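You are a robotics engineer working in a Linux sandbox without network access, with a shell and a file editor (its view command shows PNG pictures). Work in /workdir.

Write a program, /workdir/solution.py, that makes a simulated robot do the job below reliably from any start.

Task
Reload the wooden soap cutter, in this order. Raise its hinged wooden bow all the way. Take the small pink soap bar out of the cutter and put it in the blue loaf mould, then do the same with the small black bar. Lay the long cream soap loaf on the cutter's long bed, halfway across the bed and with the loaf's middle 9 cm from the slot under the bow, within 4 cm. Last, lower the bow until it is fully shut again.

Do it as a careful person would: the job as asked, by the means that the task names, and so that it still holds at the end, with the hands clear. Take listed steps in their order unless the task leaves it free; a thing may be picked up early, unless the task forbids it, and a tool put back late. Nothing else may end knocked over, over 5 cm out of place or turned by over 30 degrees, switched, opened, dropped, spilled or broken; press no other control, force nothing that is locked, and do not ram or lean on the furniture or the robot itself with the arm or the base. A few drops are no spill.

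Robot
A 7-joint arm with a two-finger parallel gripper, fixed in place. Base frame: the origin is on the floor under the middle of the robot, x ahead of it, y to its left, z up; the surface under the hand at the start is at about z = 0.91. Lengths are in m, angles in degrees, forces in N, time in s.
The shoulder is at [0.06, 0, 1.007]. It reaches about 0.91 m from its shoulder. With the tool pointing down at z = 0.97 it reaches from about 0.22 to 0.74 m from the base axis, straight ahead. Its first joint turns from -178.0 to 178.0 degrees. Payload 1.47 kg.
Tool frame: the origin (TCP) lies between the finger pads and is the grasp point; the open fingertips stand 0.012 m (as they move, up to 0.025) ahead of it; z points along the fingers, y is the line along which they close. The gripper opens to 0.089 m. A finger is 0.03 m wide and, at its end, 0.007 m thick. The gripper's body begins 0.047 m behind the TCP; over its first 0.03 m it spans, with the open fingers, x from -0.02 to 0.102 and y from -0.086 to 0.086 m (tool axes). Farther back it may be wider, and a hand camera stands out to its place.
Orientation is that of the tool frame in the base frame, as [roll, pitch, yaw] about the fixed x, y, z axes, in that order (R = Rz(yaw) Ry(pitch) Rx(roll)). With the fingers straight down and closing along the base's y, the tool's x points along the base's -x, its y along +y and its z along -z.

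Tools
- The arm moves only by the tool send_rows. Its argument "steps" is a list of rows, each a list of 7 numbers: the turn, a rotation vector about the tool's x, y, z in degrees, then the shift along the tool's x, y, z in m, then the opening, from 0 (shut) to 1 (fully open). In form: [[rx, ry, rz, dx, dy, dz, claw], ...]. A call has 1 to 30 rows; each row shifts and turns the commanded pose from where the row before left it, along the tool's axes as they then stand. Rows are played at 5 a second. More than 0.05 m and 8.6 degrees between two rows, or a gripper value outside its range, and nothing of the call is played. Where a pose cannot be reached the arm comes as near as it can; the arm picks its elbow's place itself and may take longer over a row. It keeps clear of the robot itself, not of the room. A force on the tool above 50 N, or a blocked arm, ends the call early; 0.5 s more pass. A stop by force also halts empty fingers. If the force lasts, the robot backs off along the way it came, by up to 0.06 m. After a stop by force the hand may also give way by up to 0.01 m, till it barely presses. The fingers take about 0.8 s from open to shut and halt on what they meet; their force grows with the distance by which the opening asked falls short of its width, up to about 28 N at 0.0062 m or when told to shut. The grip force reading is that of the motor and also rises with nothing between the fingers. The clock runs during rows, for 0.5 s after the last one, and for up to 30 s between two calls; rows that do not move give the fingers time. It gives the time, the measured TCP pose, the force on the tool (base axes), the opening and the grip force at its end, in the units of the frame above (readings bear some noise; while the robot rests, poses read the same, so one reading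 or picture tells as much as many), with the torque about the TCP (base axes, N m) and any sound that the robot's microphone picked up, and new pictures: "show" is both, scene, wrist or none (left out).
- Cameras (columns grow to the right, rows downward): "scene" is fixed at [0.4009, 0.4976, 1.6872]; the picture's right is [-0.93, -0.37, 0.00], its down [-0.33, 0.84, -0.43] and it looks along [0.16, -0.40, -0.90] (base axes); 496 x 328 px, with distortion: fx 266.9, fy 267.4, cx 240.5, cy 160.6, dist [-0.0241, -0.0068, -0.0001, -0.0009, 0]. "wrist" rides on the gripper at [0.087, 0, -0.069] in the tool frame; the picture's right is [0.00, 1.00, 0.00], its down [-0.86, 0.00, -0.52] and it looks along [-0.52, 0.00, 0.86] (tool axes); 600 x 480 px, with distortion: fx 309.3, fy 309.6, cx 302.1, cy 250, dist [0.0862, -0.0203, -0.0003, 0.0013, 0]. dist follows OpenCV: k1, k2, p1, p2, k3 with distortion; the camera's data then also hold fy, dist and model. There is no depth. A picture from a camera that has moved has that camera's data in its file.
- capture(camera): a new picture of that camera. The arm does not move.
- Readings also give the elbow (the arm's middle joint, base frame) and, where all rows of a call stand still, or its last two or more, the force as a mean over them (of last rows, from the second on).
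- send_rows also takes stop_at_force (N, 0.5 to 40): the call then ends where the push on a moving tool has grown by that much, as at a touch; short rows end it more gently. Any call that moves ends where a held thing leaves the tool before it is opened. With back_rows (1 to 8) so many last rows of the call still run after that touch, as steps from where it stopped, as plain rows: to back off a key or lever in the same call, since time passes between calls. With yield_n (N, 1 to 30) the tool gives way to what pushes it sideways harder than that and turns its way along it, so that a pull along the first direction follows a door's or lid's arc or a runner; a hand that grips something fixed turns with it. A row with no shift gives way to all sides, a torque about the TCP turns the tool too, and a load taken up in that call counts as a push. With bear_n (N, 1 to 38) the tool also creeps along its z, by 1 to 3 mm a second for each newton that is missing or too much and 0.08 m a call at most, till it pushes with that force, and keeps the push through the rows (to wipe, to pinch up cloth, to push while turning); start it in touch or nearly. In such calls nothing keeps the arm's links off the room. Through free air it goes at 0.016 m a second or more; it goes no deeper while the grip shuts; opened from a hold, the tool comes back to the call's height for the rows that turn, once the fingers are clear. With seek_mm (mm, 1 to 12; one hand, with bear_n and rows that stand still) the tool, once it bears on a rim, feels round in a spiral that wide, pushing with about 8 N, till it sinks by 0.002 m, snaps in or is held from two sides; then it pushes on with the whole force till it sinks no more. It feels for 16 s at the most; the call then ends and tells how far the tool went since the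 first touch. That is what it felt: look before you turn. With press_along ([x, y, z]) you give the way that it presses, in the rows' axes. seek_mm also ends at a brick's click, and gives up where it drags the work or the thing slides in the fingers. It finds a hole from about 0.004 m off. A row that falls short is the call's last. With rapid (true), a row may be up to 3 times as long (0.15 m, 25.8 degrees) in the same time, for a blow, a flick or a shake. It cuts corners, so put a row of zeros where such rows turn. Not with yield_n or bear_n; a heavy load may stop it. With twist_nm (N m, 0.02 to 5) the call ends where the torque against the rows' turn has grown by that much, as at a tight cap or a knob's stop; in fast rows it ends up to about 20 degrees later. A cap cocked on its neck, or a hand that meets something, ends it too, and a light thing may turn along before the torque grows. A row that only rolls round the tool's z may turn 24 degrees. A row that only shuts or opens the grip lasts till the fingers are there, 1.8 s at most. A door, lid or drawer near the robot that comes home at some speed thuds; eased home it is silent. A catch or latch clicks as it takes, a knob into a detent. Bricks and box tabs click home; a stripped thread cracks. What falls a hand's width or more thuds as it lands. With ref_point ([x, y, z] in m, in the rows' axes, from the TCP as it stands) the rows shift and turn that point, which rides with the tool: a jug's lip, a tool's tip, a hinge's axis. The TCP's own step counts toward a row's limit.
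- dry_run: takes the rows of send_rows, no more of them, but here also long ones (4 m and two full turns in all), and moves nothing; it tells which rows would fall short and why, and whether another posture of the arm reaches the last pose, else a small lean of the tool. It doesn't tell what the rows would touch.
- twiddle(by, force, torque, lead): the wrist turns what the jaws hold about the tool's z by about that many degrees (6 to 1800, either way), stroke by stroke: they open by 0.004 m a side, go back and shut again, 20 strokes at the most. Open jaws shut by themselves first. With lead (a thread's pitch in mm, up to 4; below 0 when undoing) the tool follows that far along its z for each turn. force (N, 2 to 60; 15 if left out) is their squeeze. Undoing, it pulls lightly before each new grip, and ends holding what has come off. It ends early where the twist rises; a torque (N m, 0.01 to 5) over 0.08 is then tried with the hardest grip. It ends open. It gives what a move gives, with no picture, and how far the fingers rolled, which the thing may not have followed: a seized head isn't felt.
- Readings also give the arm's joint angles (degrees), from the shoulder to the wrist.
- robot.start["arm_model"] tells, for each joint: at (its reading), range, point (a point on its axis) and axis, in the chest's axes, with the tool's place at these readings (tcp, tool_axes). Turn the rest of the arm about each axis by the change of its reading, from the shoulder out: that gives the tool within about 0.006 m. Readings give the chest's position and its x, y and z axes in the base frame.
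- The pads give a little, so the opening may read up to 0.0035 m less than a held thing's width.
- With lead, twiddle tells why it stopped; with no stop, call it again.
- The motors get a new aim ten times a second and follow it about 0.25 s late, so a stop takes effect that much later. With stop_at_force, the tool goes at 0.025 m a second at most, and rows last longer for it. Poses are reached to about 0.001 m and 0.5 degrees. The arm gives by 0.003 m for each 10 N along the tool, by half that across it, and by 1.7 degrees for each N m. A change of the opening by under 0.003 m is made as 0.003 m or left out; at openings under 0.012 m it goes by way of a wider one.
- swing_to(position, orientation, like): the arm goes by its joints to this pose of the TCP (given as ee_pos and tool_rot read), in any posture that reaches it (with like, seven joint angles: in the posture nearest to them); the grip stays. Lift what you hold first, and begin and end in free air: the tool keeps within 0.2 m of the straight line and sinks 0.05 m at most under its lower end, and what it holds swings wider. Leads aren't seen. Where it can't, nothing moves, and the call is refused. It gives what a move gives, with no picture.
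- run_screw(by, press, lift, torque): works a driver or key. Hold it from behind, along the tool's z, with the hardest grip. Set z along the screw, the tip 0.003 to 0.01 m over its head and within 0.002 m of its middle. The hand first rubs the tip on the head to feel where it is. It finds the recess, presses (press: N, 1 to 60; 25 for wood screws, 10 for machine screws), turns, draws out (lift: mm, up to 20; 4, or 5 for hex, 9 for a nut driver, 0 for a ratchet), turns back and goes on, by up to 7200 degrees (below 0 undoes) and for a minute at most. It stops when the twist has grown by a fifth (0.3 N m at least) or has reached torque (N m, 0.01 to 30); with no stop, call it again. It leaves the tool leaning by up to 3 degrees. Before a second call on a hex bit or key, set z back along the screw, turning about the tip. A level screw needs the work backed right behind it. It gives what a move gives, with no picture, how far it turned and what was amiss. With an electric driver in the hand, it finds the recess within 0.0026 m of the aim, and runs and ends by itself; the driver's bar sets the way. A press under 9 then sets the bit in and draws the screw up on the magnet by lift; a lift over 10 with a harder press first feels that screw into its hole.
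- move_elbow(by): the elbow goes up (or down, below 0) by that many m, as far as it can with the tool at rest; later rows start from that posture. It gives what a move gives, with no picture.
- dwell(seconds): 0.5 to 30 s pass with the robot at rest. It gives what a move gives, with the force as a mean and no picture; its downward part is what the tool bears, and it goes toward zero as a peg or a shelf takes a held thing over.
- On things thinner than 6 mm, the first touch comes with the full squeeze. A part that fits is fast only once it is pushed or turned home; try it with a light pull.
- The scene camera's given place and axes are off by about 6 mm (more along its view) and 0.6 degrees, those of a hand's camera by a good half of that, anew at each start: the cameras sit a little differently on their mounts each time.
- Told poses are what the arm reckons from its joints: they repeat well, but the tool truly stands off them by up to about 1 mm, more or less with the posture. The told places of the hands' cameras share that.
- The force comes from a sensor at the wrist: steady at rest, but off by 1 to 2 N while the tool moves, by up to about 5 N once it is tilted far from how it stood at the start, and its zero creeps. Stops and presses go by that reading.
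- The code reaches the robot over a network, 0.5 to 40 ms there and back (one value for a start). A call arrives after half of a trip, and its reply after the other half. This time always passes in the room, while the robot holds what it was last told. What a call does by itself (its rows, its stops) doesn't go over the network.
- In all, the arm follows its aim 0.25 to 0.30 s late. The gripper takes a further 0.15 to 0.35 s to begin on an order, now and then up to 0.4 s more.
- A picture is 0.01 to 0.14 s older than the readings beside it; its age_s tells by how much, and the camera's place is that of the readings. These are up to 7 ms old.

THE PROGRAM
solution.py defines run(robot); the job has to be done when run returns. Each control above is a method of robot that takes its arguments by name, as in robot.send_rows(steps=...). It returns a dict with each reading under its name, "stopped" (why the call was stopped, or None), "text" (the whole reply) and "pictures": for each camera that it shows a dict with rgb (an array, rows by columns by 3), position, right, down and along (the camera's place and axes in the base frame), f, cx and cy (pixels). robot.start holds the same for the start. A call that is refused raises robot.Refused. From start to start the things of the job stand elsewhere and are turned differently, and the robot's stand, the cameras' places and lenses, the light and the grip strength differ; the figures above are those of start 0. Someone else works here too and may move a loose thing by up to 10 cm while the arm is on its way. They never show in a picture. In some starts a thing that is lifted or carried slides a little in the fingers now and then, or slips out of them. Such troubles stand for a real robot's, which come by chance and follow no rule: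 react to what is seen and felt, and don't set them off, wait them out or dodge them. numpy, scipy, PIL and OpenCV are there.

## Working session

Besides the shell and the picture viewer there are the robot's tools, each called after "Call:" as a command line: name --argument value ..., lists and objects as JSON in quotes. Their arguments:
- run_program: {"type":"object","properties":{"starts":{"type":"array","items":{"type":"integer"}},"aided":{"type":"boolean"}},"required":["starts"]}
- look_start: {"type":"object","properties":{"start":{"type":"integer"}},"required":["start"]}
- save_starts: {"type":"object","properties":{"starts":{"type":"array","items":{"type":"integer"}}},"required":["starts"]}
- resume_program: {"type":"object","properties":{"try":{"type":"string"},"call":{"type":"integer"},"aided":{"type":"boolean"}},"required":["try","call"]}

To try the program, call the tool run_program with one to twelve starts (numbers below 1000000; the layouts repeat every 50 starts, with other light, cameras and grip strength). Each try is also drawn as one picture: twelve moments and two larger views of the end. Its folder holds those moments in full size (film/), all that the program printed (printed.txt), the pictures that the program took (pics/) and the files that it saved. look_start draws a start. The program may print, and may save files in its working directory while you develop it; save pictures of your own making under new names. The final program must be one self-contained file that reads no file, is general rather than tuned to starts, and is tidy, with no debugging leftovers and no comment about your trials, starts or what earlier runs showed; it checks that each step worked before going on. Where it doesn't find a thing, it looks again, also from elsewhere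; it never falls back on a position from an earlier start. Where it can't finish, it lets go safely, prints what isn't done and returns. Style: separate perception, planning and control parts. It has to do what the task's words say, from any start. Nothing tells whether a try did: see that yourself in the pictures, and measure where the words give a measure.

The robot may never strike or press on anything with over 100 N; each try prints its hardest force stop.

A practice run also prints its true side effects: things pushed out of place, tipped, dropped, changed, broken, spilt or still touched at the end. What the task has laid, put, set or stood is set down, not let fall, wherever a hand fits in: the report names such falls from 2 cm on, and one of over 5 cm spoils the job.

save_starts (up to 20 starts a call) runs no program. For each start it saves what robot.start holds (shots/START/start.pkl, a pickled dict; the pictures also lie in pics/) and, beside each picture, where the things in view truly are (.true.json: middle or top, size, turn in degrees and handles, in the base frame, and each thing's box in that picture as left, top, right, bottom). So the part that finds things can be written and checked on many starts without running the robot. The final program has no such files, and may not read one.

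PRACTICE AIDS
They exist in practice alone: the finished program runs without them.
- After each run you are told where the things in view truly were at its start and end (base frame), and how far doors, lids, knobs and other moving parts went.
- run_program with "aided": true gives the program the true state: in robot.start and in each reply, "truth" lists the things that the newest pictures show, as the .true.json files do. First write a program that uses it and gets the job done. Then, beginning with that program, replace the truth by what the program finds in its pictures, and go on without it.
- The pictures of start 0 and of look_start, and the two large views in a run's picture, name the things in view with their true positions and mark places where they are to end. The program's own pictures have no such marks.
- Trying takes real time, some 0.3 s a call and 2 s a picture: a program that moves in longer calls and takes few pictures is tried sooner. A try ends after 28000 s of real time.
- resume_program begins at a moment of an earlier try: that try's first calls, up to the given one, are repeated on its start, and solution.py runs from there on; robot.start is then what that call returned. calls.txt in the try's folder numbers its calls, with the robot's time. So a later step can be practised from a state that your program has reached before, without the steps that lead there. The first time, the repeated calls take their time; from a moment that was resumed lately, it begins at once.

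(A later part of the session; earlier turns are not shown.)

```bash
cd /workdir; ls -la . src dev view runs; cat src/10_base.py
```

```text
.:
total 44
drwxr-xr-x  9 agent agent 4096 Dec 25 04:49 .
drwxr-xr-x 22 root  root  4096 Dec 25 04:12 ..
drwxr-xr-x  2 agent agent 4096 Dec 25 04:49 dev
drwxr-xr-x  2 agent agent 4096 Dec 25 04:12 pics
drwxr-xr-x  6 agent agent 4096 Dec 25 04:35 runs
drwxr-xr-x 42 agent agent 4096 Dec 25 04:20 shots
-rw-r--r--  1 agent agent 6364 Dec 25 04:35 solution.py
drwxr-xr-x  2 agent agent 4096 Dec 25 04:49 src
drwxr-xr-x  3 agent agent 4096 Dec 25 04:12 start0
drwxr-xr-x  2 agent agent 4096 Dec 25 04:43 view

dev:
total 40
drwxr-xr-x 2 agent agent 4096 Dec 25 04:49 .
drwxr-xr-x 9 agent agent 4096 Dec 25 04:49 ..
-rw-r--r-- 1 agent agent 2419 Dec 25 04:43 col.py
-rw-r--r-- 1 agent agent 2002 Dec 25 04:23 common.py
-rw-r--r-- 1 agent agent 2466 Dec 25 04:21 explore1.py
-rw-r--r-- 1 agent agent 1338 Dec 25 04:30 explore2.py
-rw-r--r-- 1 agent agent 2698 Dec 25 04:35 explore3.py
-rw-r--r-- 1 agent agent 1595 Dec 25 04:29 kin.py
-rw-r--r-- 1 agent agent 2201 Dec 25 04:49 plantest.py
-rw-r--r-- 1 agent agent 2071 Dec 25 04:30 xlib.py

runs:
total 24
drwxr-xr-x 6 agent agent 4096 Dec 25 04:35 .
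drwxr-xr-x 9 agent agent 4096 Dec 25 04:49 ..
drwxr-xr-x 3 agent agent 4096 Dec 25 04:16 002_start1
drwxr-xr-x 4 agent agent 4096 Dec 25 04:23 004_start0
drwxr-xr-x 4 agent agent 4096 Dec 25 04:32 005_start0
drwxr-xr-x 4 agent agent 4096 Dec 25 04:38 006_start0

src:
total 40
drwxr-xr-x 2 agent agent  4096 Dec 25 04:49 .
drwxr-xr-x 9 agent agent  4096 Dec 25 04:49 ..
-rw-r--r-- 1 agent agent 10982 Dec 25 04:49 10_base.py
-rw-r--r-- 1 agent agent 17292 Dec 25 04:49 30_planning.py

view:
total 18600
drwxr-xr-x 2 agent agent    4096 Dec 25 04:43 .
drwxr-xr-x 9 agent agent    4096 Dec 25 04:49 ..
-rw-r--r-- 1 agent agent  157279 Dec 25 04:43 a.png
-rw-r--r-- 1 agent agent   43270 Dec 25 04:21 all.txt
-rw-r--r-- 1 agent agent 1146775 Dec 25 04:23 b.png
-rw-r--r-- 1 agent agent 3119083 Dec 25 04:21 scenes0.png
-rw-r--r-- 1 agent agent 2998683 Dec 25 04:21 scenes12.png
-rw-r--r-- 1 agent agent 3092509 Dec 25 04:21 scenes24.png
-rw-r--r-- 1 agent agent 1034239 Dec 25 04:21 scenes36.png
-rw-r--r-- 1 agent agent 2214669 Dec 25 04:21 wrists0.png
-rw-r--r-- 1 agent agent 2163831 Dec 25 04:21 wrists12.png
-rw-r--r-- 1 agent agent 2284647 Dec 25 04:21 wrists24.png
-rw-r--r-- 1 agent agent  759663 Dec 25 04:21 wrists36.png
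"""Reload the wooden soap cutter.

Raise the bow, put the pink and then the black bar in the mould, lay the loaf on
the bed, lower the bow.  The parts of this file: geometry, the shapes of the things,
perception, planning, control, and the job.  Poses are 4x4 matrices in the base
frame; lengths are in metres and angles in degrees.
"""
import itertools

import cv2
import numpy as np
from scipy.spatial.transform import Rotation

# ======================================================================= geometry

X, Y, Z = np.eye(3)
CORNER_SIGNS = np.array(list(itertools.product((-1.0, 1.0), repeat=3)))


def pose_of(rotation, position):
    """Pose, or stack of poses, from rotation matrices and positions."""
    rotation, position = np.asarray(rotation, float), np.asarray(position, float)
    pose = np.zeros(np.broadcast_shapes(rotation.shape[:-2], position.shape[:-1]) + (4, 4))
    pose[..., :3, :3], pose[..., :3, 3], pose[..., 3, 3] = rotation, position, 1.0
    return pose


def shift(x=0.0, y=0.0, z=0.0):
    return pose_of(np.eye(3), np.stack(np.broadcast_arrays(x, y, z), axis=-1))


def turn(axis, degrees=1.0):
    """Pose that turns about `axis`, by `degrees` times the length of that axis."""
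    vector = np.asarray(axis, float) * np.radians(degrees)[..., None]
    matrix = Rotation.from_rotvec(vector.reshape(-1, 3)).as_matrix()
    return pose_of(matrix.reshape(vector.shape + (3,)), np.zeros(3))


def inverse(pose):
    back = np.swapaxes(pose[..., :3, :3], -1, -2)
    return pose_of(back, -(back @ pose[..., :3, 3:])[..., 0])


def carry(pose, points):
    """Points given in the frame `pose`, in the frame that the pose is given in."""
    return np.asarray(points) @ np.swapaxes(pose[..., :3, :3], -1, -2) + pose[..., None, :3, 3]


def turn_vector(pose):
    return Rotation.from_matrix(pose[..., :3, :3]).as_rotvec(degrees=True)


def difference(a, b):
    """Distance and angle between two poses."""
    step = inverse(a) @ b
    return np.linalg.norm(step[..., :3, 3], axis=-1), np.linalg.norm(turn_vector(step), axis=-1)


def wrap(degrees, period=360.0):
    return (degrees + period / 2) % period - period / 2


def excess(value, limit, scale):
    """How far a value lies above a limit, in units of `scale`."""
    return np.maximum(value - limit, 0.0) / scale


class Boxes:
    """A set of oriented boxes, each with the room that it likes to have around it."""

    def __init__(self, frames, half, margin=0.0):
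        self.frames = np.asarray(frames, float).reshape(-1, 4, 4)
        self.half = np.asarray(half, float).reshape(-1, 3)
        self.margin = np.broadcast_to(margin, len(self.half))

    @classmethod
    def spanning(cls, *spans, margin=0.0):
        """Boxes from (x0, x1, y0, y1, z0, z1)."""
        ends = np.array(spans, float).reshape(-1, 3, 2)
        return cls(pose_of(np.eye(3), ends.mean(2)), np.ptp(ends, axis=2) / 2, margin)

    def __add__(self, other):
        return Boxes(np.r_[self.frames, other.frames], np.r_[self.half, other.half],
                     np.r_[self.margin, other.margin])

    def at(self, pose):
        return Boxes(pose @ self.frames, self.half, self.margin)

    def grown(self, by):
        return Boxes(self.frames, self.half + by, self.margin)

    def corners(self):
        return carry(self.frames, CORNER_SIGNS * self.half[:, None])


NO_BOXES = Boxes(np.zeros((0, 4, 4)), np.zeros((0, 3)))


def box_gaps(frames_a, half_a, frames_b, half_b):
    """Gap between pairs of boxes along their best separating axis (< 0: they overlap)."""
    b = inverse(frames_a) @ frames_b
    edges = np.swapaxes(b[:, :3, :3], 1, 2)
    crossed = np.cross(np.eye(3)[None, :, None], edges[:, None]).reshape(-1, 9, 3)
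    axes = np.concatenate([np.broadcast_to(np.eye(3), edges.shape), edges, crossed], axis=1)
    length = np.linalg.norm(axes, axis=2)
    gap = (np.abs(axes @ b[:, :3, 3:]) - np.abs(axes) @ half_a[..., None]
           - np.abs(axes @ b[:, :3, :3]) @ half_b[..., None])[..., 0]
    return np.where(length > 1e-3, gap / np.maximum(length, 1e-3), -np.inf).max(axis=1)


def extent(pose, half, direction):
    """How far a box reaches from its middle along a direction."""
    return np.abs(np.einsum("...ij,...i->...j", pose[..., :3, :3], direction)) @ half


# ========================================================= the shapes of the things

COUNTER = 0.910
PINK, BLACK, LOAF, MOULD, CUTTER = "pink bar", "black bar", "loaf", "mould", "cutter"

# Soap: half sizes about the middle.
SOAP = {PINK: np.array([0.0125, 0.026, 0.029]),
        BLACK: np.array([0.0125, 0.026, 0.029]),
        LOAF: np.array([0.026, 0.079, 0.029])}

# Cutter: the origin is on the counter under the hinge, x points from the bed's free
# edge to its fence, y from the slot along the long bed.
BED_TOP = 0.046
BED_SPAN = (-0.145, -0.030, 0.0, 0.266)
BED_MIDDLE = -0.090
LOAF_FROM_SLOT = 0.093
HINGE = shift(z=0.040)
BOW_SHUT, BOW_OPEN = 0.0, 68.0
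CUTTER_WOOD = Boxes.spanning(BED_SPAN + (0.030, BED_TOP),
                             (-0.030, -0.015, 0.001, 0.267, 0.030, 0.114),
                             (-0.146, -0.019, -0.129, -0.003, 0.030, BED_TOP), margin=0.004)
CUTTER_FITTINGS = Boxes.spanning((-0.196, 0.016, -0.023, 0.044, 0.0, 0.022),
                                 (-0.170, -0.010, 0.180, 0.250, 0.0, 0.022),
                                 (-0.096, -0.066, -0.105, -0.075, BED_TOP, 0.070), margin=0.004)

# Bow, about its hinge: top bar, rear post, front post; the wire runs between the posts.
BOW_SKEW = 2.0
BOW_WIDTH = 0.018
BOW_WOOD = Boxes([shift(-0.096, -0.005, 0.1025) @ turn(Z, BOW_SKEW) @ turn(Y, -4.0),
                  shift(0.0, -0.002, 0.066),
                  shift(-0.164, -0.005, 0.041) @ turn(Y, 4.0) @ turn(Z, -40.0)],
                 [(0.090, BOW_WIDTH / 2, 0.0165), (0.011, 0.009, 0.076), (0.012, 0.008, 0.057)],
                 margin=0.006)
BOW_WIRE = Boxes.spanning((-0.165, 0.0, -0.003, 0.0, -0.012, 0.002), margin=0.004)

# Mould: the origin is on the counter under its middle, y runs along it.
MOULD_RIM, MOULD_FLOOR = 0.070, 0.005
MOULD_INSIDE = np.array([0.026, 0.080])
MOULD_WALLS = Boxes.spanning((-0.036, -0.026, -0.090, 0.090, 0.0, MOULD_RIM),
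                             (0.026, 0.036, -0.090, 0.090, 0.0, MOULD_RIM),
                             (-0.036, 0.036, -0.090, -0.080, 0.0, MOULD_RIM),
                             (-0.036, 0.036, 0.080, 0.090, 0.0, MOULD_RIM), margin=0.003)

# Room, about the foot of the wall (x points into the wall): the strip where bottles
# stand, the wall cupboard above it, and the counter.
ALONG_WALL = Boxes.spanning((-0.132, 0.1, -2.0, 2.0, 0.0, 0.30),
                            (-0.235, 0.1, -2.0, 2.0, 0.51, 1.0), margin=0.008)
COUNTER_DEPTH = 0.60
COUNTER_TOP = Boxes.spanning((-2.0, 2.0, -2.0, 2.0, COUNTER - 0.1, COUNTER), margin=0.002)

# Robot.  The hand is given in the tool frame.
SHOULDER = np.array([0.06, 0.0, 1.007])
PEDESTAL = Boxes.spanning((-0.02, 0.14, -0.08, 0.08, 0.6, 1.09), margin=0.02)
FLANGE_TO_TCP, WRIST_OFFSET, ARM_LENGTH = 0.247, 0.076, 0.642
FULL_OPENING = 0.089
FINGERS_DOWN = pose_of(np.diag([1.0, -1.0, -1.0]), np.zeros(3))
WRIST_CAMERA = pose_of(np.array([(0, 1, 0), (-0.8553, 0, -0.5181), (-0.5181, 0, 0.8553)]).T,
                       (0.087, 0.0, -0.069))
HAND_BODY = Boxes.spanning((-0.028, 0.028, -0.051, 0.051, -0.090, -0.048),
                           (-0.037, 0.037, -0.051, 0.051, -0.175, -0.090),
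                           (-0.061, -0.030, -0.017, 0.017, -0.127, -0.086),
                           (0.068, 0.110, -0.022, 0.022, -0.105, -0.062),
                           (0.030, 0.090, -0.010, 0.010, -0.135, -0.090),
                           (-0.042, 0.042, -0.042, 0.042, -0.305, -0.175), margin=0.008)


def fingertip(opening):
    """How far the fingertips stand ahead of the TCP."""
    return float(np.interp(opening, (0.025, 0.055, 0.072, 0.089), (0.0245, 0.021, 0.0175, 0.012)))


def fingers(opening):
    """Pads, the ribs on their backs, knuckles and links."""
    tip, inner = fingertip(opening), opening / 2
    outer = float(np.interp(opening, (0.0, 0.025, 0.055, 0.089), (0.052, 0.063, 0.077, 0.087)))
    parts = ((0.015, inner, inner + 0.007, tip - 0.045, tip, 0.002),
             (0.011, inner, inner + 0.013, tip - 0.045, tip - 0.010, 0.002),
             (0.015, inner, inner + 0.024, tip - 0.060, tip - 0.043, 0.004),
             (0.015, inner, outer, -0.090, tip - 0.058, 0.004))
    return sum((Boxes.spanning((-x, x, side * y0, side * y1, z0, z1), margin=margin)
                for x, y0, y1, z0, z1, margin in parts for side in (-1, 1)), NO_BOXES)


def hand(opening):
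    return fingers(opening) + HAND_BODY


def soap_box(name):
    return Boxes(np.eye(4), SOAP[name], margin=0.002)


def bow_frame(cutter, angle):
    return cutter @ HINGE @ turn(Y, angle)


class World:
    """What is known of the room: the last seen pose of each thing, and the bow's angle."""

    def __init__(self, scene_camera):
        self.poses = {}
        self.bow = BOW_SHUT
        self.wall = None
        self.fixtures = COUNTER_TOP + PEDESTAL + Boxes(scene_camera, (0.05, 0.05, 0.04), 0.01)

    def boxes(self, name):
        pose = self.poses[name]
        if name == CUTTER:
            return ((CUTTER_WOOD + CUTTER_FITTINGS).at(pose)
                    + (BOW_WOOD + BOW_WIRE).at(bow_frame(pose, self.bow)))
        return (MOULD_WALLS if name == MOULD else soap_box(name)).at(pose)

    def things(self, without=()):
        return sum((self.boxes(name) for name in self.poses if name not in without), NO_BOXES)

    def room(self):
        return self.fixtures + (NO_BOXES if self.wall is None else ALONG_WALL.at(self.wall))

    def obstacles(self, without=()):
        return self.room() + self.things(without)

    def local(self, name, point):
        return carry(inverse(self.poses[name]), [point])[0]

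    def over_bed(self, point):
        x, y, _ = self.local(CUTTER, point)
        return BED_SPAN[0] < x < BED_SPAN[1] and -0.13 < y < BED_SPAN[3]

    def over_mould(self, point):
        return bool(np.all(np.abs(self.local(MOULD, point)[:2]) < MOULD_INSIDE))

    def support(self, point):
        """Height of the surface under a point."""
        if CUTTER in self.poses and self.over_bed(point):
            return COUNTER + BED_TOP
        if MOULD in self.poses and self.over_mould(point):
            return COUNTER + MOULD_FLOOR
        return COUNTER

    def in_mould(self, name):
        middle = self.poses[name][:3, 3]
        return self.over_mould(middle) and middle[2] < COUNTER + MOULD_RIM - 0.015

    def loaf_in_place(self):
        loaf = inverse(self.poses[CUTTER]) @ self.poses[LOAF]
        x, y, z = loaf[:3, 3]
        return (abs(x - BED_MIDDLE) < 0.012 and abs(y - LOAF_FROM_SLOT) < 0.025
                and y - extent(loaf, SOAP[LOAF], Y) > 0.003
                and abs(z - extent(loaf, SOAP[LOAF], Z) - BED_TOP) < 0.008
                and abs(loaf[1, 1]) > np.cos(np.radians(8.0)))
```

```bash
cd /workdir; cat src/30_planning.py
```

```text
# ======================================================================= planning
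# Poses are chosen by their cost: about 1 for each wish that is just missed, and
# FORBIDDEN or more for a collision or a pose out of reach.

FORBIDDEN = 30.0
APPROACH = 0.06
PICK_PLAY, RELEASE_PLAY = 0.015, 0.004


def crowding(poses, boxes, obstacles):
    """Cost of the moving boxes coming near the obstacles, for each pose."""
    frames = poses[:, None] @ boxes.frames
    half = np.broadcast_to(boxes.half, frames.shape[:2] + (3,))
    wanted = boxes.margin[:, None] + obstacles.margin
    middles = frames[..., :3, 3].reshape(-1, 3)
    outside = np.maximum(np.abs(carry(inverse(obstacles.frames), middles))
                         - obstacles.half[:, None], 0.0)
    apart = np.sqrt((outside ** 2).sum(-1)).T.reshape(frames.shape[:2] + (-1,))
    n, b, o = np.nonzero(apart < np.linalg.norm(boxes.half, axis=1)[:, None] + wanted)
    gap = box_gaps(frames[n, b], half[n, b], obstacles.frames[o], obstacles.half[o])
    cost = np.zeros(apart.shape)
    cost[n, b, o] = (2 * np.clip(1 - gap / wanted[b, o], 0, 1) ** 2
                     + np.minimum(excess(-gap, 0.0, 0.001), 1.0) * FORBIDDEN + excess(-gap, 0.0, 0.001))
    return cost.max(axis=1).sum(axis=1)


def polar(poses):
    """Tool poses about the first joint: azimuth, radius, height, lean (2) and spin.

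    The spin is the way that the hand camera points, from straight outwards; the last
    joint stands at about its negative.
    """
    x, y = poses[:, 0, 3] - SHOULDER[0], poses[:, 1, 3] - SHOULDER[1]
    azimuth = np.degrees(np.arctan2(y, x))
    local = turn(Z, -azimuth) @ poses
    axis = np.cross(-Z, local[:, :3, 2])
    sine = np.maximum(np.linalg.norm(axis, axis=1), 1e-9)
    lean = axis * (np.degrees(np.arctan2(sine, -local[:, 2, 2])) / sine)[:, None]
    upright = turn(-lean) @ local
    spin = np.degrees(np.arctan2(upright[:, 1, 0], upright[:, 0, 0]))
    return np.c_[azimuth, np.hypot(x, y), poses[:, 2, 3], lean[:, :2], spin]


def from_polar(coordinates):
    azimuth, radius, height, lean_x, lean_y, spin = np.asarray(coordinates, float).T
    lean = np.stack([lean_x, lean_y, 0 * spin], axis=-1)
    return (shift(*SHOULDER[:2]) @ turn(Z, azimuth) @ shift(radius, 0.0, height)
            @ turn(lean) @ turn(Z, spin) @ FINGERS_DOWN)


def strain(poses):
    """Cost of the arm being stretched, folded or twisted, for each tool pose."""
    shoulder = (inverse(poses) @ np.r_[SHOULDER, 1.0])[:, :3]
    span = np.hypot(np.hypot(shoulder[:, 0], shoulder[:, 1]) - WRIST_OFFSET,
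                    shoulder[:, 2] + FLANGE_TO_TCP)
    roll = np.abs(np.degrees(np.arctan2(shoulder[:, 1], -shoulder[:, 0])))
    return (excess(span, ARM_LENGTH - 0.035, 0.025) ** 2
            + excess(span, ARM_LENGTH - 0.004, 0.004) * FORBIDDEN
            + excess(-span, -0.24, 0.03) ** 2 + excess(roll, 125.0, 10.0) ** 2)


def minimise(cost, seeds, low, high, rounds=26, tries=40):
    """Improve each seed by random steps, giving up the worse ones on the way.

    Values with equal bounds keep what the seed says.  Returns the best row and its cost.
    """
    random = np.random.default_rng(0)
    best, low, high = np.array(seeds, float), np.array(low, float), np.array(high, float)
    free = high > low
    for number, size in enumerate(np.geomspace(0.3, 0.02, rounds)):
        shape = (len(best), max(tries, 160 // len(best)), best.shape[1])
        steps = random.normal(size=shape) * (random.random(shape) < 0.4) * size * (high - low)
        steps[:, 0] = 0.0
        rows = np.where(free, np.clip(best[:, None] + steps, low, high), best[:, None])
        costs = cost(rows.reshape(-1, shape[2])).reshape(shape[:2])
        best, costs = rows[np.arange(len(best)), costs.argmin(axis=1)], costs.min(axis=1)
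        order = np.argsort(costs)
        best = best[order[:max(2, (len(best) + 1) // 2)] if number % 3 == 2 else order]
    return best[0], float(costs.min())


def straight(start, goal, step, turn_step=5.0):
    """Poses from just after `start` to `goal`, along a straight line."""
    distance, angle = difference(start, goal)
    count = int(max(1, np.ceil(distance / step), np.ceil(angle / turn_step)))
    part = np.arange(1, count + 1)[:, None] / count
    rotation = start @ turn(part * turn_vector(inverse(start) @ goal))
    return pose_of(rotation[:, :3, :3], start[:3, 3] + part * (goal[:3, 3] - start[:3, 3]))


def plan_route(start, last_joint, goal, boxes, obstacles):
    """Poses from `start` to `goal` round the first joint, lifted and drawn in as needed."""
    first, last = polar(np.array([start, goal]))
    first[5] = wrap(first[5] + last_joint) - last_joint

    def route(detour, part):
        lift, inward, upright, pace, early = detour.T[..., None]
        bump = np.sin(np.pi / 2 * np.minimum(1.0, 4 * np.minimum(part, 1 - part)))
        eased = (1 - np.cos(np.pi * part)) / 2
        along = (1 - pace) * part + pace * eased
        turned = along + early * along * (1 - along)
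        coordinates = first + np.stack([along] * 3 + [turned] * 3, axis=-1) * (last - first)
        coordinates[..., 1] -= inward * bump
        coordinates[..., 2] += lift * bump
        coordinates[..., 3:5] *= (1 - upright * bump)[..., None]
        return from_polar(coordinates.reshape(-1, 6))

    samples = np.linspace(0.04, 0.96, 20)
    roomy = Boxes(boxes.frames, boxes.half, boxes.margin + 0.008)

    def cost(detour):
        poses = route(detour, samples)
        trouble = (crowding(poses, roomy, obstacles) + strain(poses)).reshape(len(detour), -1)
        return (trouble.max(axis=1) + trouble.mean(axis=1)
                + np.abs(detour) @ (10.0, 6.0, 0.3, 0.1, 0.1))

    seeds = [(0, 0, 0, 0, 0), (0.03, 0.05, 0, 1, 0), (0.1, 0.15, 0, 1, 0)]
    detour, least = np.array(seeds[0], float), cost(np.array(seeds[:1], float))[0]
    if least > 0.3:
        detour, least = minimise(cost, seeds, (0, -0.05, 0, 0, -1), (0.2, 0.3, 1, 1, 1), 6, 20)
    fine = route(detour[None], np.linspace(0, 1, 401))
    distance, angle = difference(fine[:-1], fine[1:])
    rows = np.r_[0.0, np.cumsum(np.maximum(distance / 0.032, angle / 6.0))]
    count = int(np.ceil(rows[-1])) + 2
    speed = np.minimum(1.0, np.minimum(np.arange(count) + 1, count - np.arange(count)) / 3)
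    marks = np.interp(np.cumsum(speed) / speed.sum() * rows[-1], rows, np.linspace(0, 1, 401))
    return route(detour[None], marks), least


def plan_look(world, points, now, distance, avoid=()):
    """Tool pose from which the hand camera sees the points, away from earlier viewpoints."""
    middle = (points.min(axis=0) + points.max(axis=0)) / 2
    azimuth = np.degrees(np.arctan2(*(middle - SHOULDER)[1::-1]))
    obstacles, roomy = world.obstacles(), hand(FULL_OPENING).grown(0.015)

    def tool(rows):
        away, sideways, back, spin, pitch = rows.T
        camera = (shift(*middle) @ turn(Z, azimuth) @ turn(X, sideways) @ turn(Y, -back)
                  @ shift(z=away) @ turn(Z, spin - 90) @ FINGERS_DOWN @ turn(X, pitch))
        return camera @ inverse(WRIST_CAMERA)

    def cost(rows):
        poses = tool(rows)
        camera = poses @ WRIST_CAMERA
        seen = carry(inverse(camera), points)
        right, down = np.moveaxis(seen[..., :2] / np.maximum(seen[..., 2:], 0.02), -1, 0)
        framing = (excess(np.abs(right), 0.75, 0.2) ** 2 + excess(-down, 0.6, 0.2) ** 2
                   + excess(down, 0.17, 0.25) ** 2).mean(axis=1)
        again = sum(excess(-np.linalg.norm(camera[:, :3, 3] - earlier[:3, 3], axis=1), -0.14, 0.04) ** 2
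                    for earlier in avoid)
        return (crowding(poses, roomy, obstacles) + strain(poses) + 3 * framing + again
                + ((rows[:, 0] - distance) / 0.08) ** 2 + (rows[:, 1] / 25) ** 2
                + (rows[:, 2] / 30) ** 2 + (rows[:, 3] / 120) ** 2 + difference(now, poses)[1] / 150)

    seeds = [(distance, 0, back, spin, -10) for spin in (-80, 0, 80) for back in (5, 30)]
    row, _ = minimise(cost, seeds, (0.18, -45, -30, -120, -30), (0.5, 45, 55, 120, 20), 12)
    return tool(row[None])[0]


def plan_stroke(world, begin, end):
    """Grip on the bow's top bar, in the bow's frame, that can turn it from `begin` to `end`."""
    room = world.room() + world.things(without=(CUTTER,))
    front_post = Boxes(BOW_WOOD.frames[2], BOW_WOOD.half[2], 0.002)
    frames = bow_frame(world.poses[CUTTER], np.array([begin, (begin + end) / 2, end]))

    def grip(rows):
        tilt, along, up = rows.T
        return (BOW_WOOD.frames[0] @ shift(along, 0.0, up) @ turn(Y, 4.0 - tilt - min(begin, end))
                @ FINGERS_DOWN)

    def cost(rows):
        grips = grip(rows)
        held = (frames[:, None] @ grips).reshape(-1, 4, 4)
        poses = np.r_[held, (frames[::2, None] @ grips @ shift(z=-APPROACH)).reshape(-1, 4, 4)]
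        arm = (crowding(poses, hand(0.045), room) + strain(poses)).reshape(5, -1).max(axis=0)
        area, _ = pad_contact(inverse(grips) @ BOW_WOOD.frames[0], BOW_WOOD.half[0], BOW_WIDTH)
        return (arm + crowding(grips, fingers(BOW_WIDTH), front_post)
                + crowding(grips, HAND_BODY, BOW_WOOD) + 2 * excess(-area, -7e-4, 5e-4) ** 2
                + ((rows[:, 0] - 38) / 15) ** 2 + ((rows[:, 1] + 0.05) / 0.05) ** 2)

    row, least = minimise(cost, [(38, -0.04, 0.012), (45, -0.06, 0.02)],
                          (20, -0.085, 0.0), (55, -0.02, 0.03), 12)
    return grip(row[None])[0], least


def pad_contact(held, half, width):
    """Area and middle of the patch where the pads lie on a box (given in the tool frame)."""
    x, z = np.meshgrid(np.linspace(-0.0135, 0.0135, 10), fingertip(width) - np.linspace(0.0015, 0.0375, 13))
    pad = np.c_[x.ravel(), np.zeros(x.size), z.ravel()]
    depth = (half - np.abs(carry(inverse(held), pad))).min(axis=-1)
    inside = np.clip(depth / 0.003 + 0.5, 0.0, 1.0)
    return inside.sum(axis=1) * 0.003 ** 2, inside @ pad / (inside.sum(axis=1)[:, None] + 1e-9)


class Target:
    """A place for a piece of soap: a frame on the surface, and how far the piece may stray."""

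    def __init__(self, frame, ways, stray, cost):
        self.frame, self.ways, self.stray, self.cost = frame, ways, np.array(stray, float), cost

    def poses(self, half, rows):
        """Rows hold: which way round, x, y, yaw, pitch, roll, and the gap to the surface."""
        way, x, y, yaw, pitch, roll, gap = rows.T
        turned = turn(Z, yaw) @ turn(X, pitch) @ turn(Y, roll) @ self.ways[way.astype(int)]
        return self.frame @ shift(x, y, extent(turned, half, Z) + gap) @ turned


def quarter_turns(*axes):
    """The ways round that a box has by a half turn about z and quarter turns about `axes`."""
    ways = [turn(Z, 0.0), turn(Z, 180.0)]
    for axis in axes:
        ways = [way @ turn(axis, angle) for way in ways for angle in (0.0, 90.0, 180.0, 270.0)]
    return np.array(ways)


def mould_target(world, leave_room):
    """On edge on the mould's floor; with `leave_room`, in the end farther from the robot."""
    frame = world.poses[MOULD] @ shift(z=MOULD_FLOOR)
    if (frame[:3, 3] - SHOULDER) @ frame[:3, 1] < 0:
        frame = frame @ turn(Z, 180.0)

    def cost(local, half):
        near_face = local[:, 1, 3] - extent(local, half, Y)
        return leave_room * (excess(-near_face, -0.0105, 0.008) + excess(-near_face, 0.012, 0.002))

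    return Target(frame, quarter_turns(X), (0.010, 0.042, 25.0, 20.0, 12.0, 0.04), cost)


def bed_target(world):
    frame = world.poses[CUTTER] @ shift(BED_MIDDLE, LOAF_FROM_SLOT, BED_TOP)
    return Target(frame, quarter_turns(Y), (0.0,) * 6, lambda local, half: 0.0)


def counter_target(world):
    """Upright on the counter, in front of the long bed."""
    frame = world.poses[CUTTER] @ shift(-0.235, 0.13)

    def cost(local, half):
        from_wall = -(inverse(world.wall) @ frame @ local)[:, 0, 3]
        return excess(from_wall, COUNTER_DEPTH - 0.07, 0.01) ** 2

    return Target(frame, quarter_turns(X), (0.05, 0.14, 90.0, 0.0, 0.0, 0.0), cost)


class Transfer:
    """Plans how one piece of soap is gripped across one of its axes and set down."""

    def __init__(self, world, name, axis, target):
        self.half, self.axis, self.target = SOAP[name], axis, target
        self.pose, self.box = world.poses.get(name), soap_box(name)
        self.width = 2 * self.half[axis]
        self.obstacles = world.obstacles(without=(name,))
        self.heavy = name == LOAF
        self.place_low = np.r_[0, -target.stray[:5], 0.0]
        self.place_high = np.r_[0, target.stray]

    def grasps(self, rows):
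        """Rows hold: which way round, tilt about the closing axis, offset, depth."""
        side, tilt, offset, depth = rows.T
        closing = self.pose[:3, self.axis] * side[:, None]
        down = closing * closing[:, 2:] - Z
        down /= np.linalg.norm(down, axis=1, keepdims=True)
        square = pose_of(np.stack([np.cross(closing, down), closing, down], axis=-1), self.pose[:3, 3])
        return (square @ shift(offset, 0.0, depth - extent(self.pose, self.half, down))
                @ turn(Y, tilt) @ shift(z=-fingertip(self.width)))

    def grip_cost(self, tools, held):
        """A grip is good with much pad on the soap, right above its middle."""
        area, patch = pad_contact(held, self.half, self.width)
        lever = np.linalg.norm((tools[:, :2, :3] @ (held[:, :3, 3] - patch)[..., None])[..., 0], axis=1)
        wanted, tolerated = (1.0e-3, 0.004) if self.heavy else (6.5e-4, 0.015)
        return (4 * excess(-area, -wanted, wanted) ** 2 + excess(-area, -0.3 * wanted, 0.1 * wanted) ** 2 * 8
                + (lever / tolerated) ** 2)

    def pick_cost(self, tools):
        held = inverse(tools) @ self.pose
        opened = hand(min(self.width + PICK_PLAY, FULL_OPENING))
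        on_the_way = np.r_[tools, tools @ shift(z=-APPROACH / 2), tools @ shift(z=-APPROACH),
                           shift(z=APPROACH) @ tools]
        trouble = (crowding(on_the_way, opened, self.obstacles) + strain(on_the_way)).reshape(4, -1)
        return (trouble.max(axis=0) + crowding(tools, HAND_BODY, self.box.at(self.pose))
                + self.grip_cost(tools, held) + 1.5 * (1 + tools[:, 2, 2]))

    def place_cost(self, rows, held):
        soap = self.target.poses(self.half, rows)
        tools = soap @ inverse(held)
        local = inverse(self.target.frame) @ soap
        fall = local[:, 2, 3] - self.half[np.abs(local[:, 2, :3]).argmax(axis=1)]
        on_the_way = np.r_[tools, shift(z=MOULD_RIM) @ tools]
        trouble = (crowding(on_the_way, hand(self.width + RELEASE_PLAY), self.obstacles)
                   + strain(on_the_way)).reshape(2, -1)
        return (trouble.max(axis=0) + crowding(shift(z=0.007) @ soap, self.box, self.obstacles)
                + self.target.cost(local, self.half) + fall / 0.003 + excess(fall, 0.015, 0.002)
                + ((rows[:, 3:6] / (90.0 if self.target.stray[2] > 45 else 15.0, 8.0, 8.0)) ** 2).sum(axis=1)
                + 1.5 * (1 + tools[:, 2, 2]) + excess(tools[:, 2, 2], -0.35, 0.02))

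    def plan_both(self):
        """Best grasp, given that it has to serve for setting down too; and its cost."""
        def cost(rows):
            tools = self.grasps(rows[:, :4])
            return self.pick_cost(tools) + self.place_cost(rows[:, 4:], inverse(tools) @ self.pose)

        depth = min(0.035 if self.heavy else 0.02, 2 * extent(self.pose, self.half, Z) - 0.006)
        seeds = np.array([(side, tilt, 0, depth, way, 0, y, 0, 0, 0, 0)
                          for side in (-1, 1) for tilt in (-20, 15, 50)
                          for way in range(len(self.target.ways))
                          for y in {-0.8 * self.target.stray[1], 0.8 * self.target.stray[1]}])
        tools = self.target.poses(self.half, seeds[:, 4:]) @ inverse(self.pose) @ self.grasps(seeds[:, :4])
        seeds = seeds[tools[:, 2, 2] < -0.3]
        if not len(seeds):
            return None, np.inf
        row, least = minimise(cost, seeds, np.r_[0, -45, -0.02, 0.003, self.place_low],
                              np.r_[0, 65, 0.02, 0.045, self.place_high])
        return self.grasps(row[None, :4])[0], least

    def plan_place(self, held, now=None):
        """Tool pose at which to let go of soap held as `held`, its gap, and the cost."""
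        def cost(rows):
            tools = self.target.poses(self.half, rows) @ inverse(held)
            moving = 0.0 if now is None else difference(now, tools)[1] / 60
            return self.place_cost(rows, held) + moving

        seeds = np.array([(way, 0, y, 0, 0, 0, 0) for way in range(len(self.target.ways))
                          for y in {-0.8 * self.target.stray[1], 0.8 * self.target.stray[1]}], float)
        row, least = minimise(cost, seeds, self.place_low, self.place_high, 20)
        return self.target.poses(self.half, row[None])[0] @ inverse(held), row[-1], least


def plan_transfer(world, name, target):
    """The axis to grip a piece of soap across, the grasp, and the cost."""
    plans = [(None, None, np.inf)]
    for axis in range(3):
        level = abs(world.poses[name][2, axis]) < 0.7
        if level and 2 * SOAP[name][axis] < FULL_OPENING - PICK_PLAY:
            plans.append((axis,) + Transfer(world, name, axis, target).plan_both())
    return min(plans, key=lambda plan: plan[2])
```

```bash
cd /workdir; cat dev/common.py dev/plantest.py dev/kin.py dev/xlib.py
```

```text
import pickle, json, numpy as np, cv2
def load(s):
    d=pickle.load(open(f'/workdir/shots/{s}/start.pkl','rb'))
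    T={}
    for c in ('wrist','scene'):
        for t in json.load(open(f'/workdir/shots/{s}/pics/000_{c}.true.json'))['things']:
            T[t['name']]=t
    return d,T
def loadpic(run,i,cam='wrist'):
    p=json.load(open(f'/workdir/runs/{run}/pics/{i:03d}_{cam}.json'))
    for k in ('position','right','down','along','dist'): p[k]=np.array(p[k],float)
    p['rgb']=cv2.imread(f'/workdir/runs/{run}/pics/{i:03d}_{cam}.png')[:,:,::-1].copy()
    return p
def KD(p): return np.array([[p['f'],0,p['cx']],[0,p['fy'],p['cy']],[0,0,1]]),np.array(p['dist'],float)
def proj(p,P):
    R=np.array([p['right'],p['down'],p['along']]); K,D=KD(p)
    Q=(np.asarray(P,float).reshape(-1,3)-p['position'])@R.T
    return cv2.projectPoints(Q,np.zeros(3),np.zeros(3),K,D)[0].reshape(-1,2)
def ray(p,uv):
    R=np.array([p['right'],p['down'],p['along']]); K,D=KD(p)
    n=cv2.undistortPoints(np.asarray(uv,float).reshape(-1,1,2),K,D).reshape(-1,2)
    return np.c_[n,np.ones(len(n))]@R
def tri(obs):
    A=np.zeros((3,3));b=np.zeros(3)
    for p,uv in obs:
        d=ray(p,uv)[0]; d/=np.linalg.norm(d); M=np.eye(3)-np.outer(d,d); A+=M; b+=M@p['position']
    X=np.linalg.solve(A,b)
    return X,[np.round(proj(p,X)[0]-uv,1).tolist() for p,uv in obs]
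def onz(p,uv,z):
    d=ray(p,uv); return p['position']+d*((z-p['position'][2])/d[:,2])[:,None]
def crop(p,x0,y0,x1,y1,s=3,gamma=0.8):
    im=p['rgb'][y0:y1,x0:x1,::-1]; im=(255*(im/255.)**gamma).astype(np.uint8)
    im=cv2.resize(im,None,fx=s,fy=s,interpolation=cv2.INTER_CUBIC)
    for x in range((x0//20+1)*20,x1,20):
        cv2.line(im,(int((x-x0+.5)*s),0),(int((x-x0+.5)*s),8),(0,0,255),1); cv2.putText(im,str(x),(int((x-x0)*s)-10,20),0,0.35,(0,0,255),1)
    for y in range((y0//20+1)*20,y1,20):
        cv2.line(im,(0,int((y-y0+.5)*s)),(8,int((y-y0+.5)*s)),(0,0,255),1); cv2.putText(im,str(y),(10,int((y-y0)*s)+4),0,0.35,(0,0,255),1)
    return im
import sys,time
from common import load
exec(open('/workdir/src/10_base.py').read()); exec(open('/workdir/src/30_planning.py').read())
np.set_printoptions(precision=3,suppress=True,linewidth=200)
BASEX={0:.74,1:.747,3:.754,4:.8,5:.792,6:.79,7:.745,10:.75,11:.746,12:.79,13:.84,14:.79,15:.745,17:.76,18:.79,19:.8,20:.8,21:.75,22:.8,23:.79,24:.84,25:.84,26:.8,27:.84,28:.79,29:.85,30:.84,31:.79,33:.85,34:.74,35:.85,36:.8,37:.745,38:.79,39:.8,2:.75,8:.75,9:.8,16:.75,32:.8}
def truth_world(s):
    d,T=load(s); w=World(shift(*d['pictures']['scene']['position']))
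    pk=T['pink clay soap bar']; yaw=pk['yaw']+180
    w.poses[CUTTER]=shift(*T['cutter bow']['pivot'][:2],COUNTER)@turn(Z,yaw)
    for n,k in ((PINK,'pink clay soap bar'),(BLACK,'charcoal soap bar')): w.poses[n]=shift(*T[k]['centre'])@turn(Z,T[k]['yaw'])
    t=T['oat soap loaf']; w.poses[LOAF]=shift(*t['centre'])@turn(Z,t['yaw']+90)
    t=T['silicone loaf mould']; w.poses[MOULD]=shift(*t['centre'][:2],COUNTER)@turn(Z,t['yaw']+90)
    w.wall=turn(Z,round(wrap(yaw)/45)*45)@shift(BASEX[s]+0.095,0,COUNTER)
    return w
if __name__=='__main__':
  for s in map(int,sys.argv[1:]):
    w=truth_world(s); out=f'{s}: '; t0=time.time()
    for a,b in ((0,24),(24,47),(47,68)):
        g,c=plan_stroke(w,a,b); out+=f'[{np.degrees(np.arccos(-(turn(Y,a)@g)[2,2])):.0f} {g[0,3]:.3f} {g[2,3]:.3f} c{c:.1f}]'
    w.bow=68
    for n in (PINK,BLACK,LOAF):
        tg=bed_target(w) if n==LOAF else mould_target(w,n==PINK)
        ax,g,c=plan_transfer(w,n,tg); held=inverse(g)@w.poses[n]
        tr=Transfer(w,n,ax,tg); tool,gap,c2=tr.plan_place(held)
        w.poses[n]=tool@held; loc=inverse(tg.frame)@w.poses[n]
        area,_=pad_contact(held[None],SOAP[n],tr.width)
        tilt=np.degrees(np.arccos(np.abs(loc[2,:3]).max())); yaw=np.degrees(np.arcsin(abs(loc[1,0])))
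        out+=f'\n    {n[:4]} ax{ax} tilt{np.degrees(np.arcsin(g[2,0])):.0f}>{np.degrees(np.arcsin(tool[2,0])):.0f} area{area[0]*1e6:.0f} at{loc[:2,3]} lean{tilt:.0f} yaw{yaw:.0f} gap{gap:.3f} strain{strain((shift(z=.07)@tool)[None])[0]:.1f} c{c:.1f}/{c2:.1f}'
        if n!=LOAF: w.poses[n]=tg.frame@shift(loc[0,3],loc[1,3],0.029)
    print(out,f't{time.time()-t0:.0f}',flush=True)
import numpy as np
from scipy.spatial.transform import Rotation as Rot
class Kin:
    def __init__(s,start):
        m=start['arm_model']; off=np.array(start['chest position'])
        s.q0=np.radians(m['at']); s.lim=np.radians(m['range']); s.pt=np.array(m['point'])+off
        s.ax=np.array(m['axis']); s.ax/=np.linalg.norm(s.ax,axis=1)[:,None]
        s.tcp=np.array(m['tcp'])+off; s.R0=Rot.from_matrix(np.array(m['tool_axes']).T).as_matrix()
    def fk(s,q):
        R=np.eye(3);t=np.zeros(3);P=[];A=[]
        Rs=Rot.from_rotvec(s.ax*(q-s.q0)[:,None]).as_matrix()
        for i in range(7):
            P.append(R@s.pt[i]+t);A.append(R@s.ax[i])
            t=t+R@(s.pt[i]-Rs[i]@s.pt[i]);R=R@Rs[i]
        return R@s.tcp+t,R@s.R0,np.array(P),np.array(A)
    def ik(s,p,R,q,iters=60):
        q=np.array(q,float)
        for _ in range(iters):
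            p1,R1,P,A=s.fk(q)
            e=np.r_[p-p1,0.3*Rot.from_matrix(R@R1.T).as_rotvec()]
            J=np.r_[np.cross(A,p1-P).T,0.3*A.T]
            Ji=J.T@np.linalg.inv(J@J.T+1e-4*np.eye(6))
            pull=np.zeros(7);pull[2]=-0.3*q[2]
            dq=Ji@e+pull-Ji@(J@pull)
            dq*=min(1,0.3/np.abs(dq).max())
            q=q+dq; q[:6]=np.clip(q[:6],s.lim[:6,0],s.lim[:6,1])
            if np.abs(dq).max()<1e-3: break
        q[6]=(q[6]+np.pi)%(2*np.pi)-np.pi
        return q,np.linalg.norm(e)
def tool(heading,tilt):
    # heading: direction (deg) of the camera side; tilt: camera side raised
    return Rot.from_euler('z',heading,degrees=True).as_matrix()@Rot.from_euler('y',-tilt,degrees=True).as_matrix()@np.diag([1.,-1,-1])
import numpy as np, pickle
from scipy.spatial.transform import Rotation as Rot
np.set_printoptions(precision=4,suppress=True,linewidth=200)
def pose(r): return np.array(r['ee_pos'],float), Rot.from_euler('xyz',r['tool_rot'],degrees=True).as_matrix()
def truth(r): return {t['name']:t for t in r['truth']}
class A:
    def __init__(s,robot): s.r=robot; s.last=robot.start; s.claw=1.0; s.log=[]; s.k=Kin(robot.start)
    def path(s,poses,show='none',tag='',**kw):
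        p0,R0=pose(s.last); rows=[]
        for p,R in poses:
            rows.append([*map(float,np.degrees(Rot.from_matrix(R0.T@R).as_rotvec())),*map(float,R0.T@(p-p0)),s.claw]); p0,R0=p,R
        while rows:
            s.last=s.r.send_rows(steps=rows[:30],show=show if len(rows)<=30 else 'none',**kw); rows=rows[30:]
            if s.last['stopped']: break
        p1,R1=pose(s.last); l=s.last
        print(tag,'t',l['t'],'err',np.round(p1-p,4),np.round(np.degrees(Rot.from_matrix(R.T@R1).as_rotvec()),2),l['stopped'],'F',l['wrist_force'],'M',l['ft_torque'],'w',l['grip_width'],l['grip_force'],'q',np.round(l['joint angles']).astype(int),[(k,v) for k,v in l.items() if 'sound' in k or 'heard' in k])
        if show!='none': s.log.append(s.last)
    def go(s,p,R,step=0.04,ang=7,**kw):
        p0,R0=pose(s.last); p=np.array(p,float)
        rv=Rot.from_matrix(R0.T@R).as_rotvec()
        n=int(max(1,np.ceil(np.linalg.norm(p-p0)/step),np.ceil(np.degrees(np.linalg.norm(rv))/ang)))
        s.path([(p0+(p-p0)*i/n,R0@Rot.from_rotvec(rv*i/n).as_matrix()) for i in range(1,n+1)],**kw)
    def grip(s,w,**kw):
        s.claw=w/0.089; s.path([pose(s.last)],**kw)
    def swing(s,p,R,seed=None):
        p=np.array(p,float)
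        q,e=s.k.ik(p,R,np.radians([np.degrees(np.arctan2(p[1],p[0]-.06)),0,0,80,0,80,0]) if seed is None else seed)
        s.last=s.r.swing_to(position=list(map(float,p)),orientation=list(map(float,Rot.from_matrix(R).as_euler('xyz',degrees=True))),like=list(map(float,np.degrees(q))))
        print('swing',np.degrees(q).round(),e,s.last['joint angles'],s.last['t'],pose(s.last)[0]-p)
```

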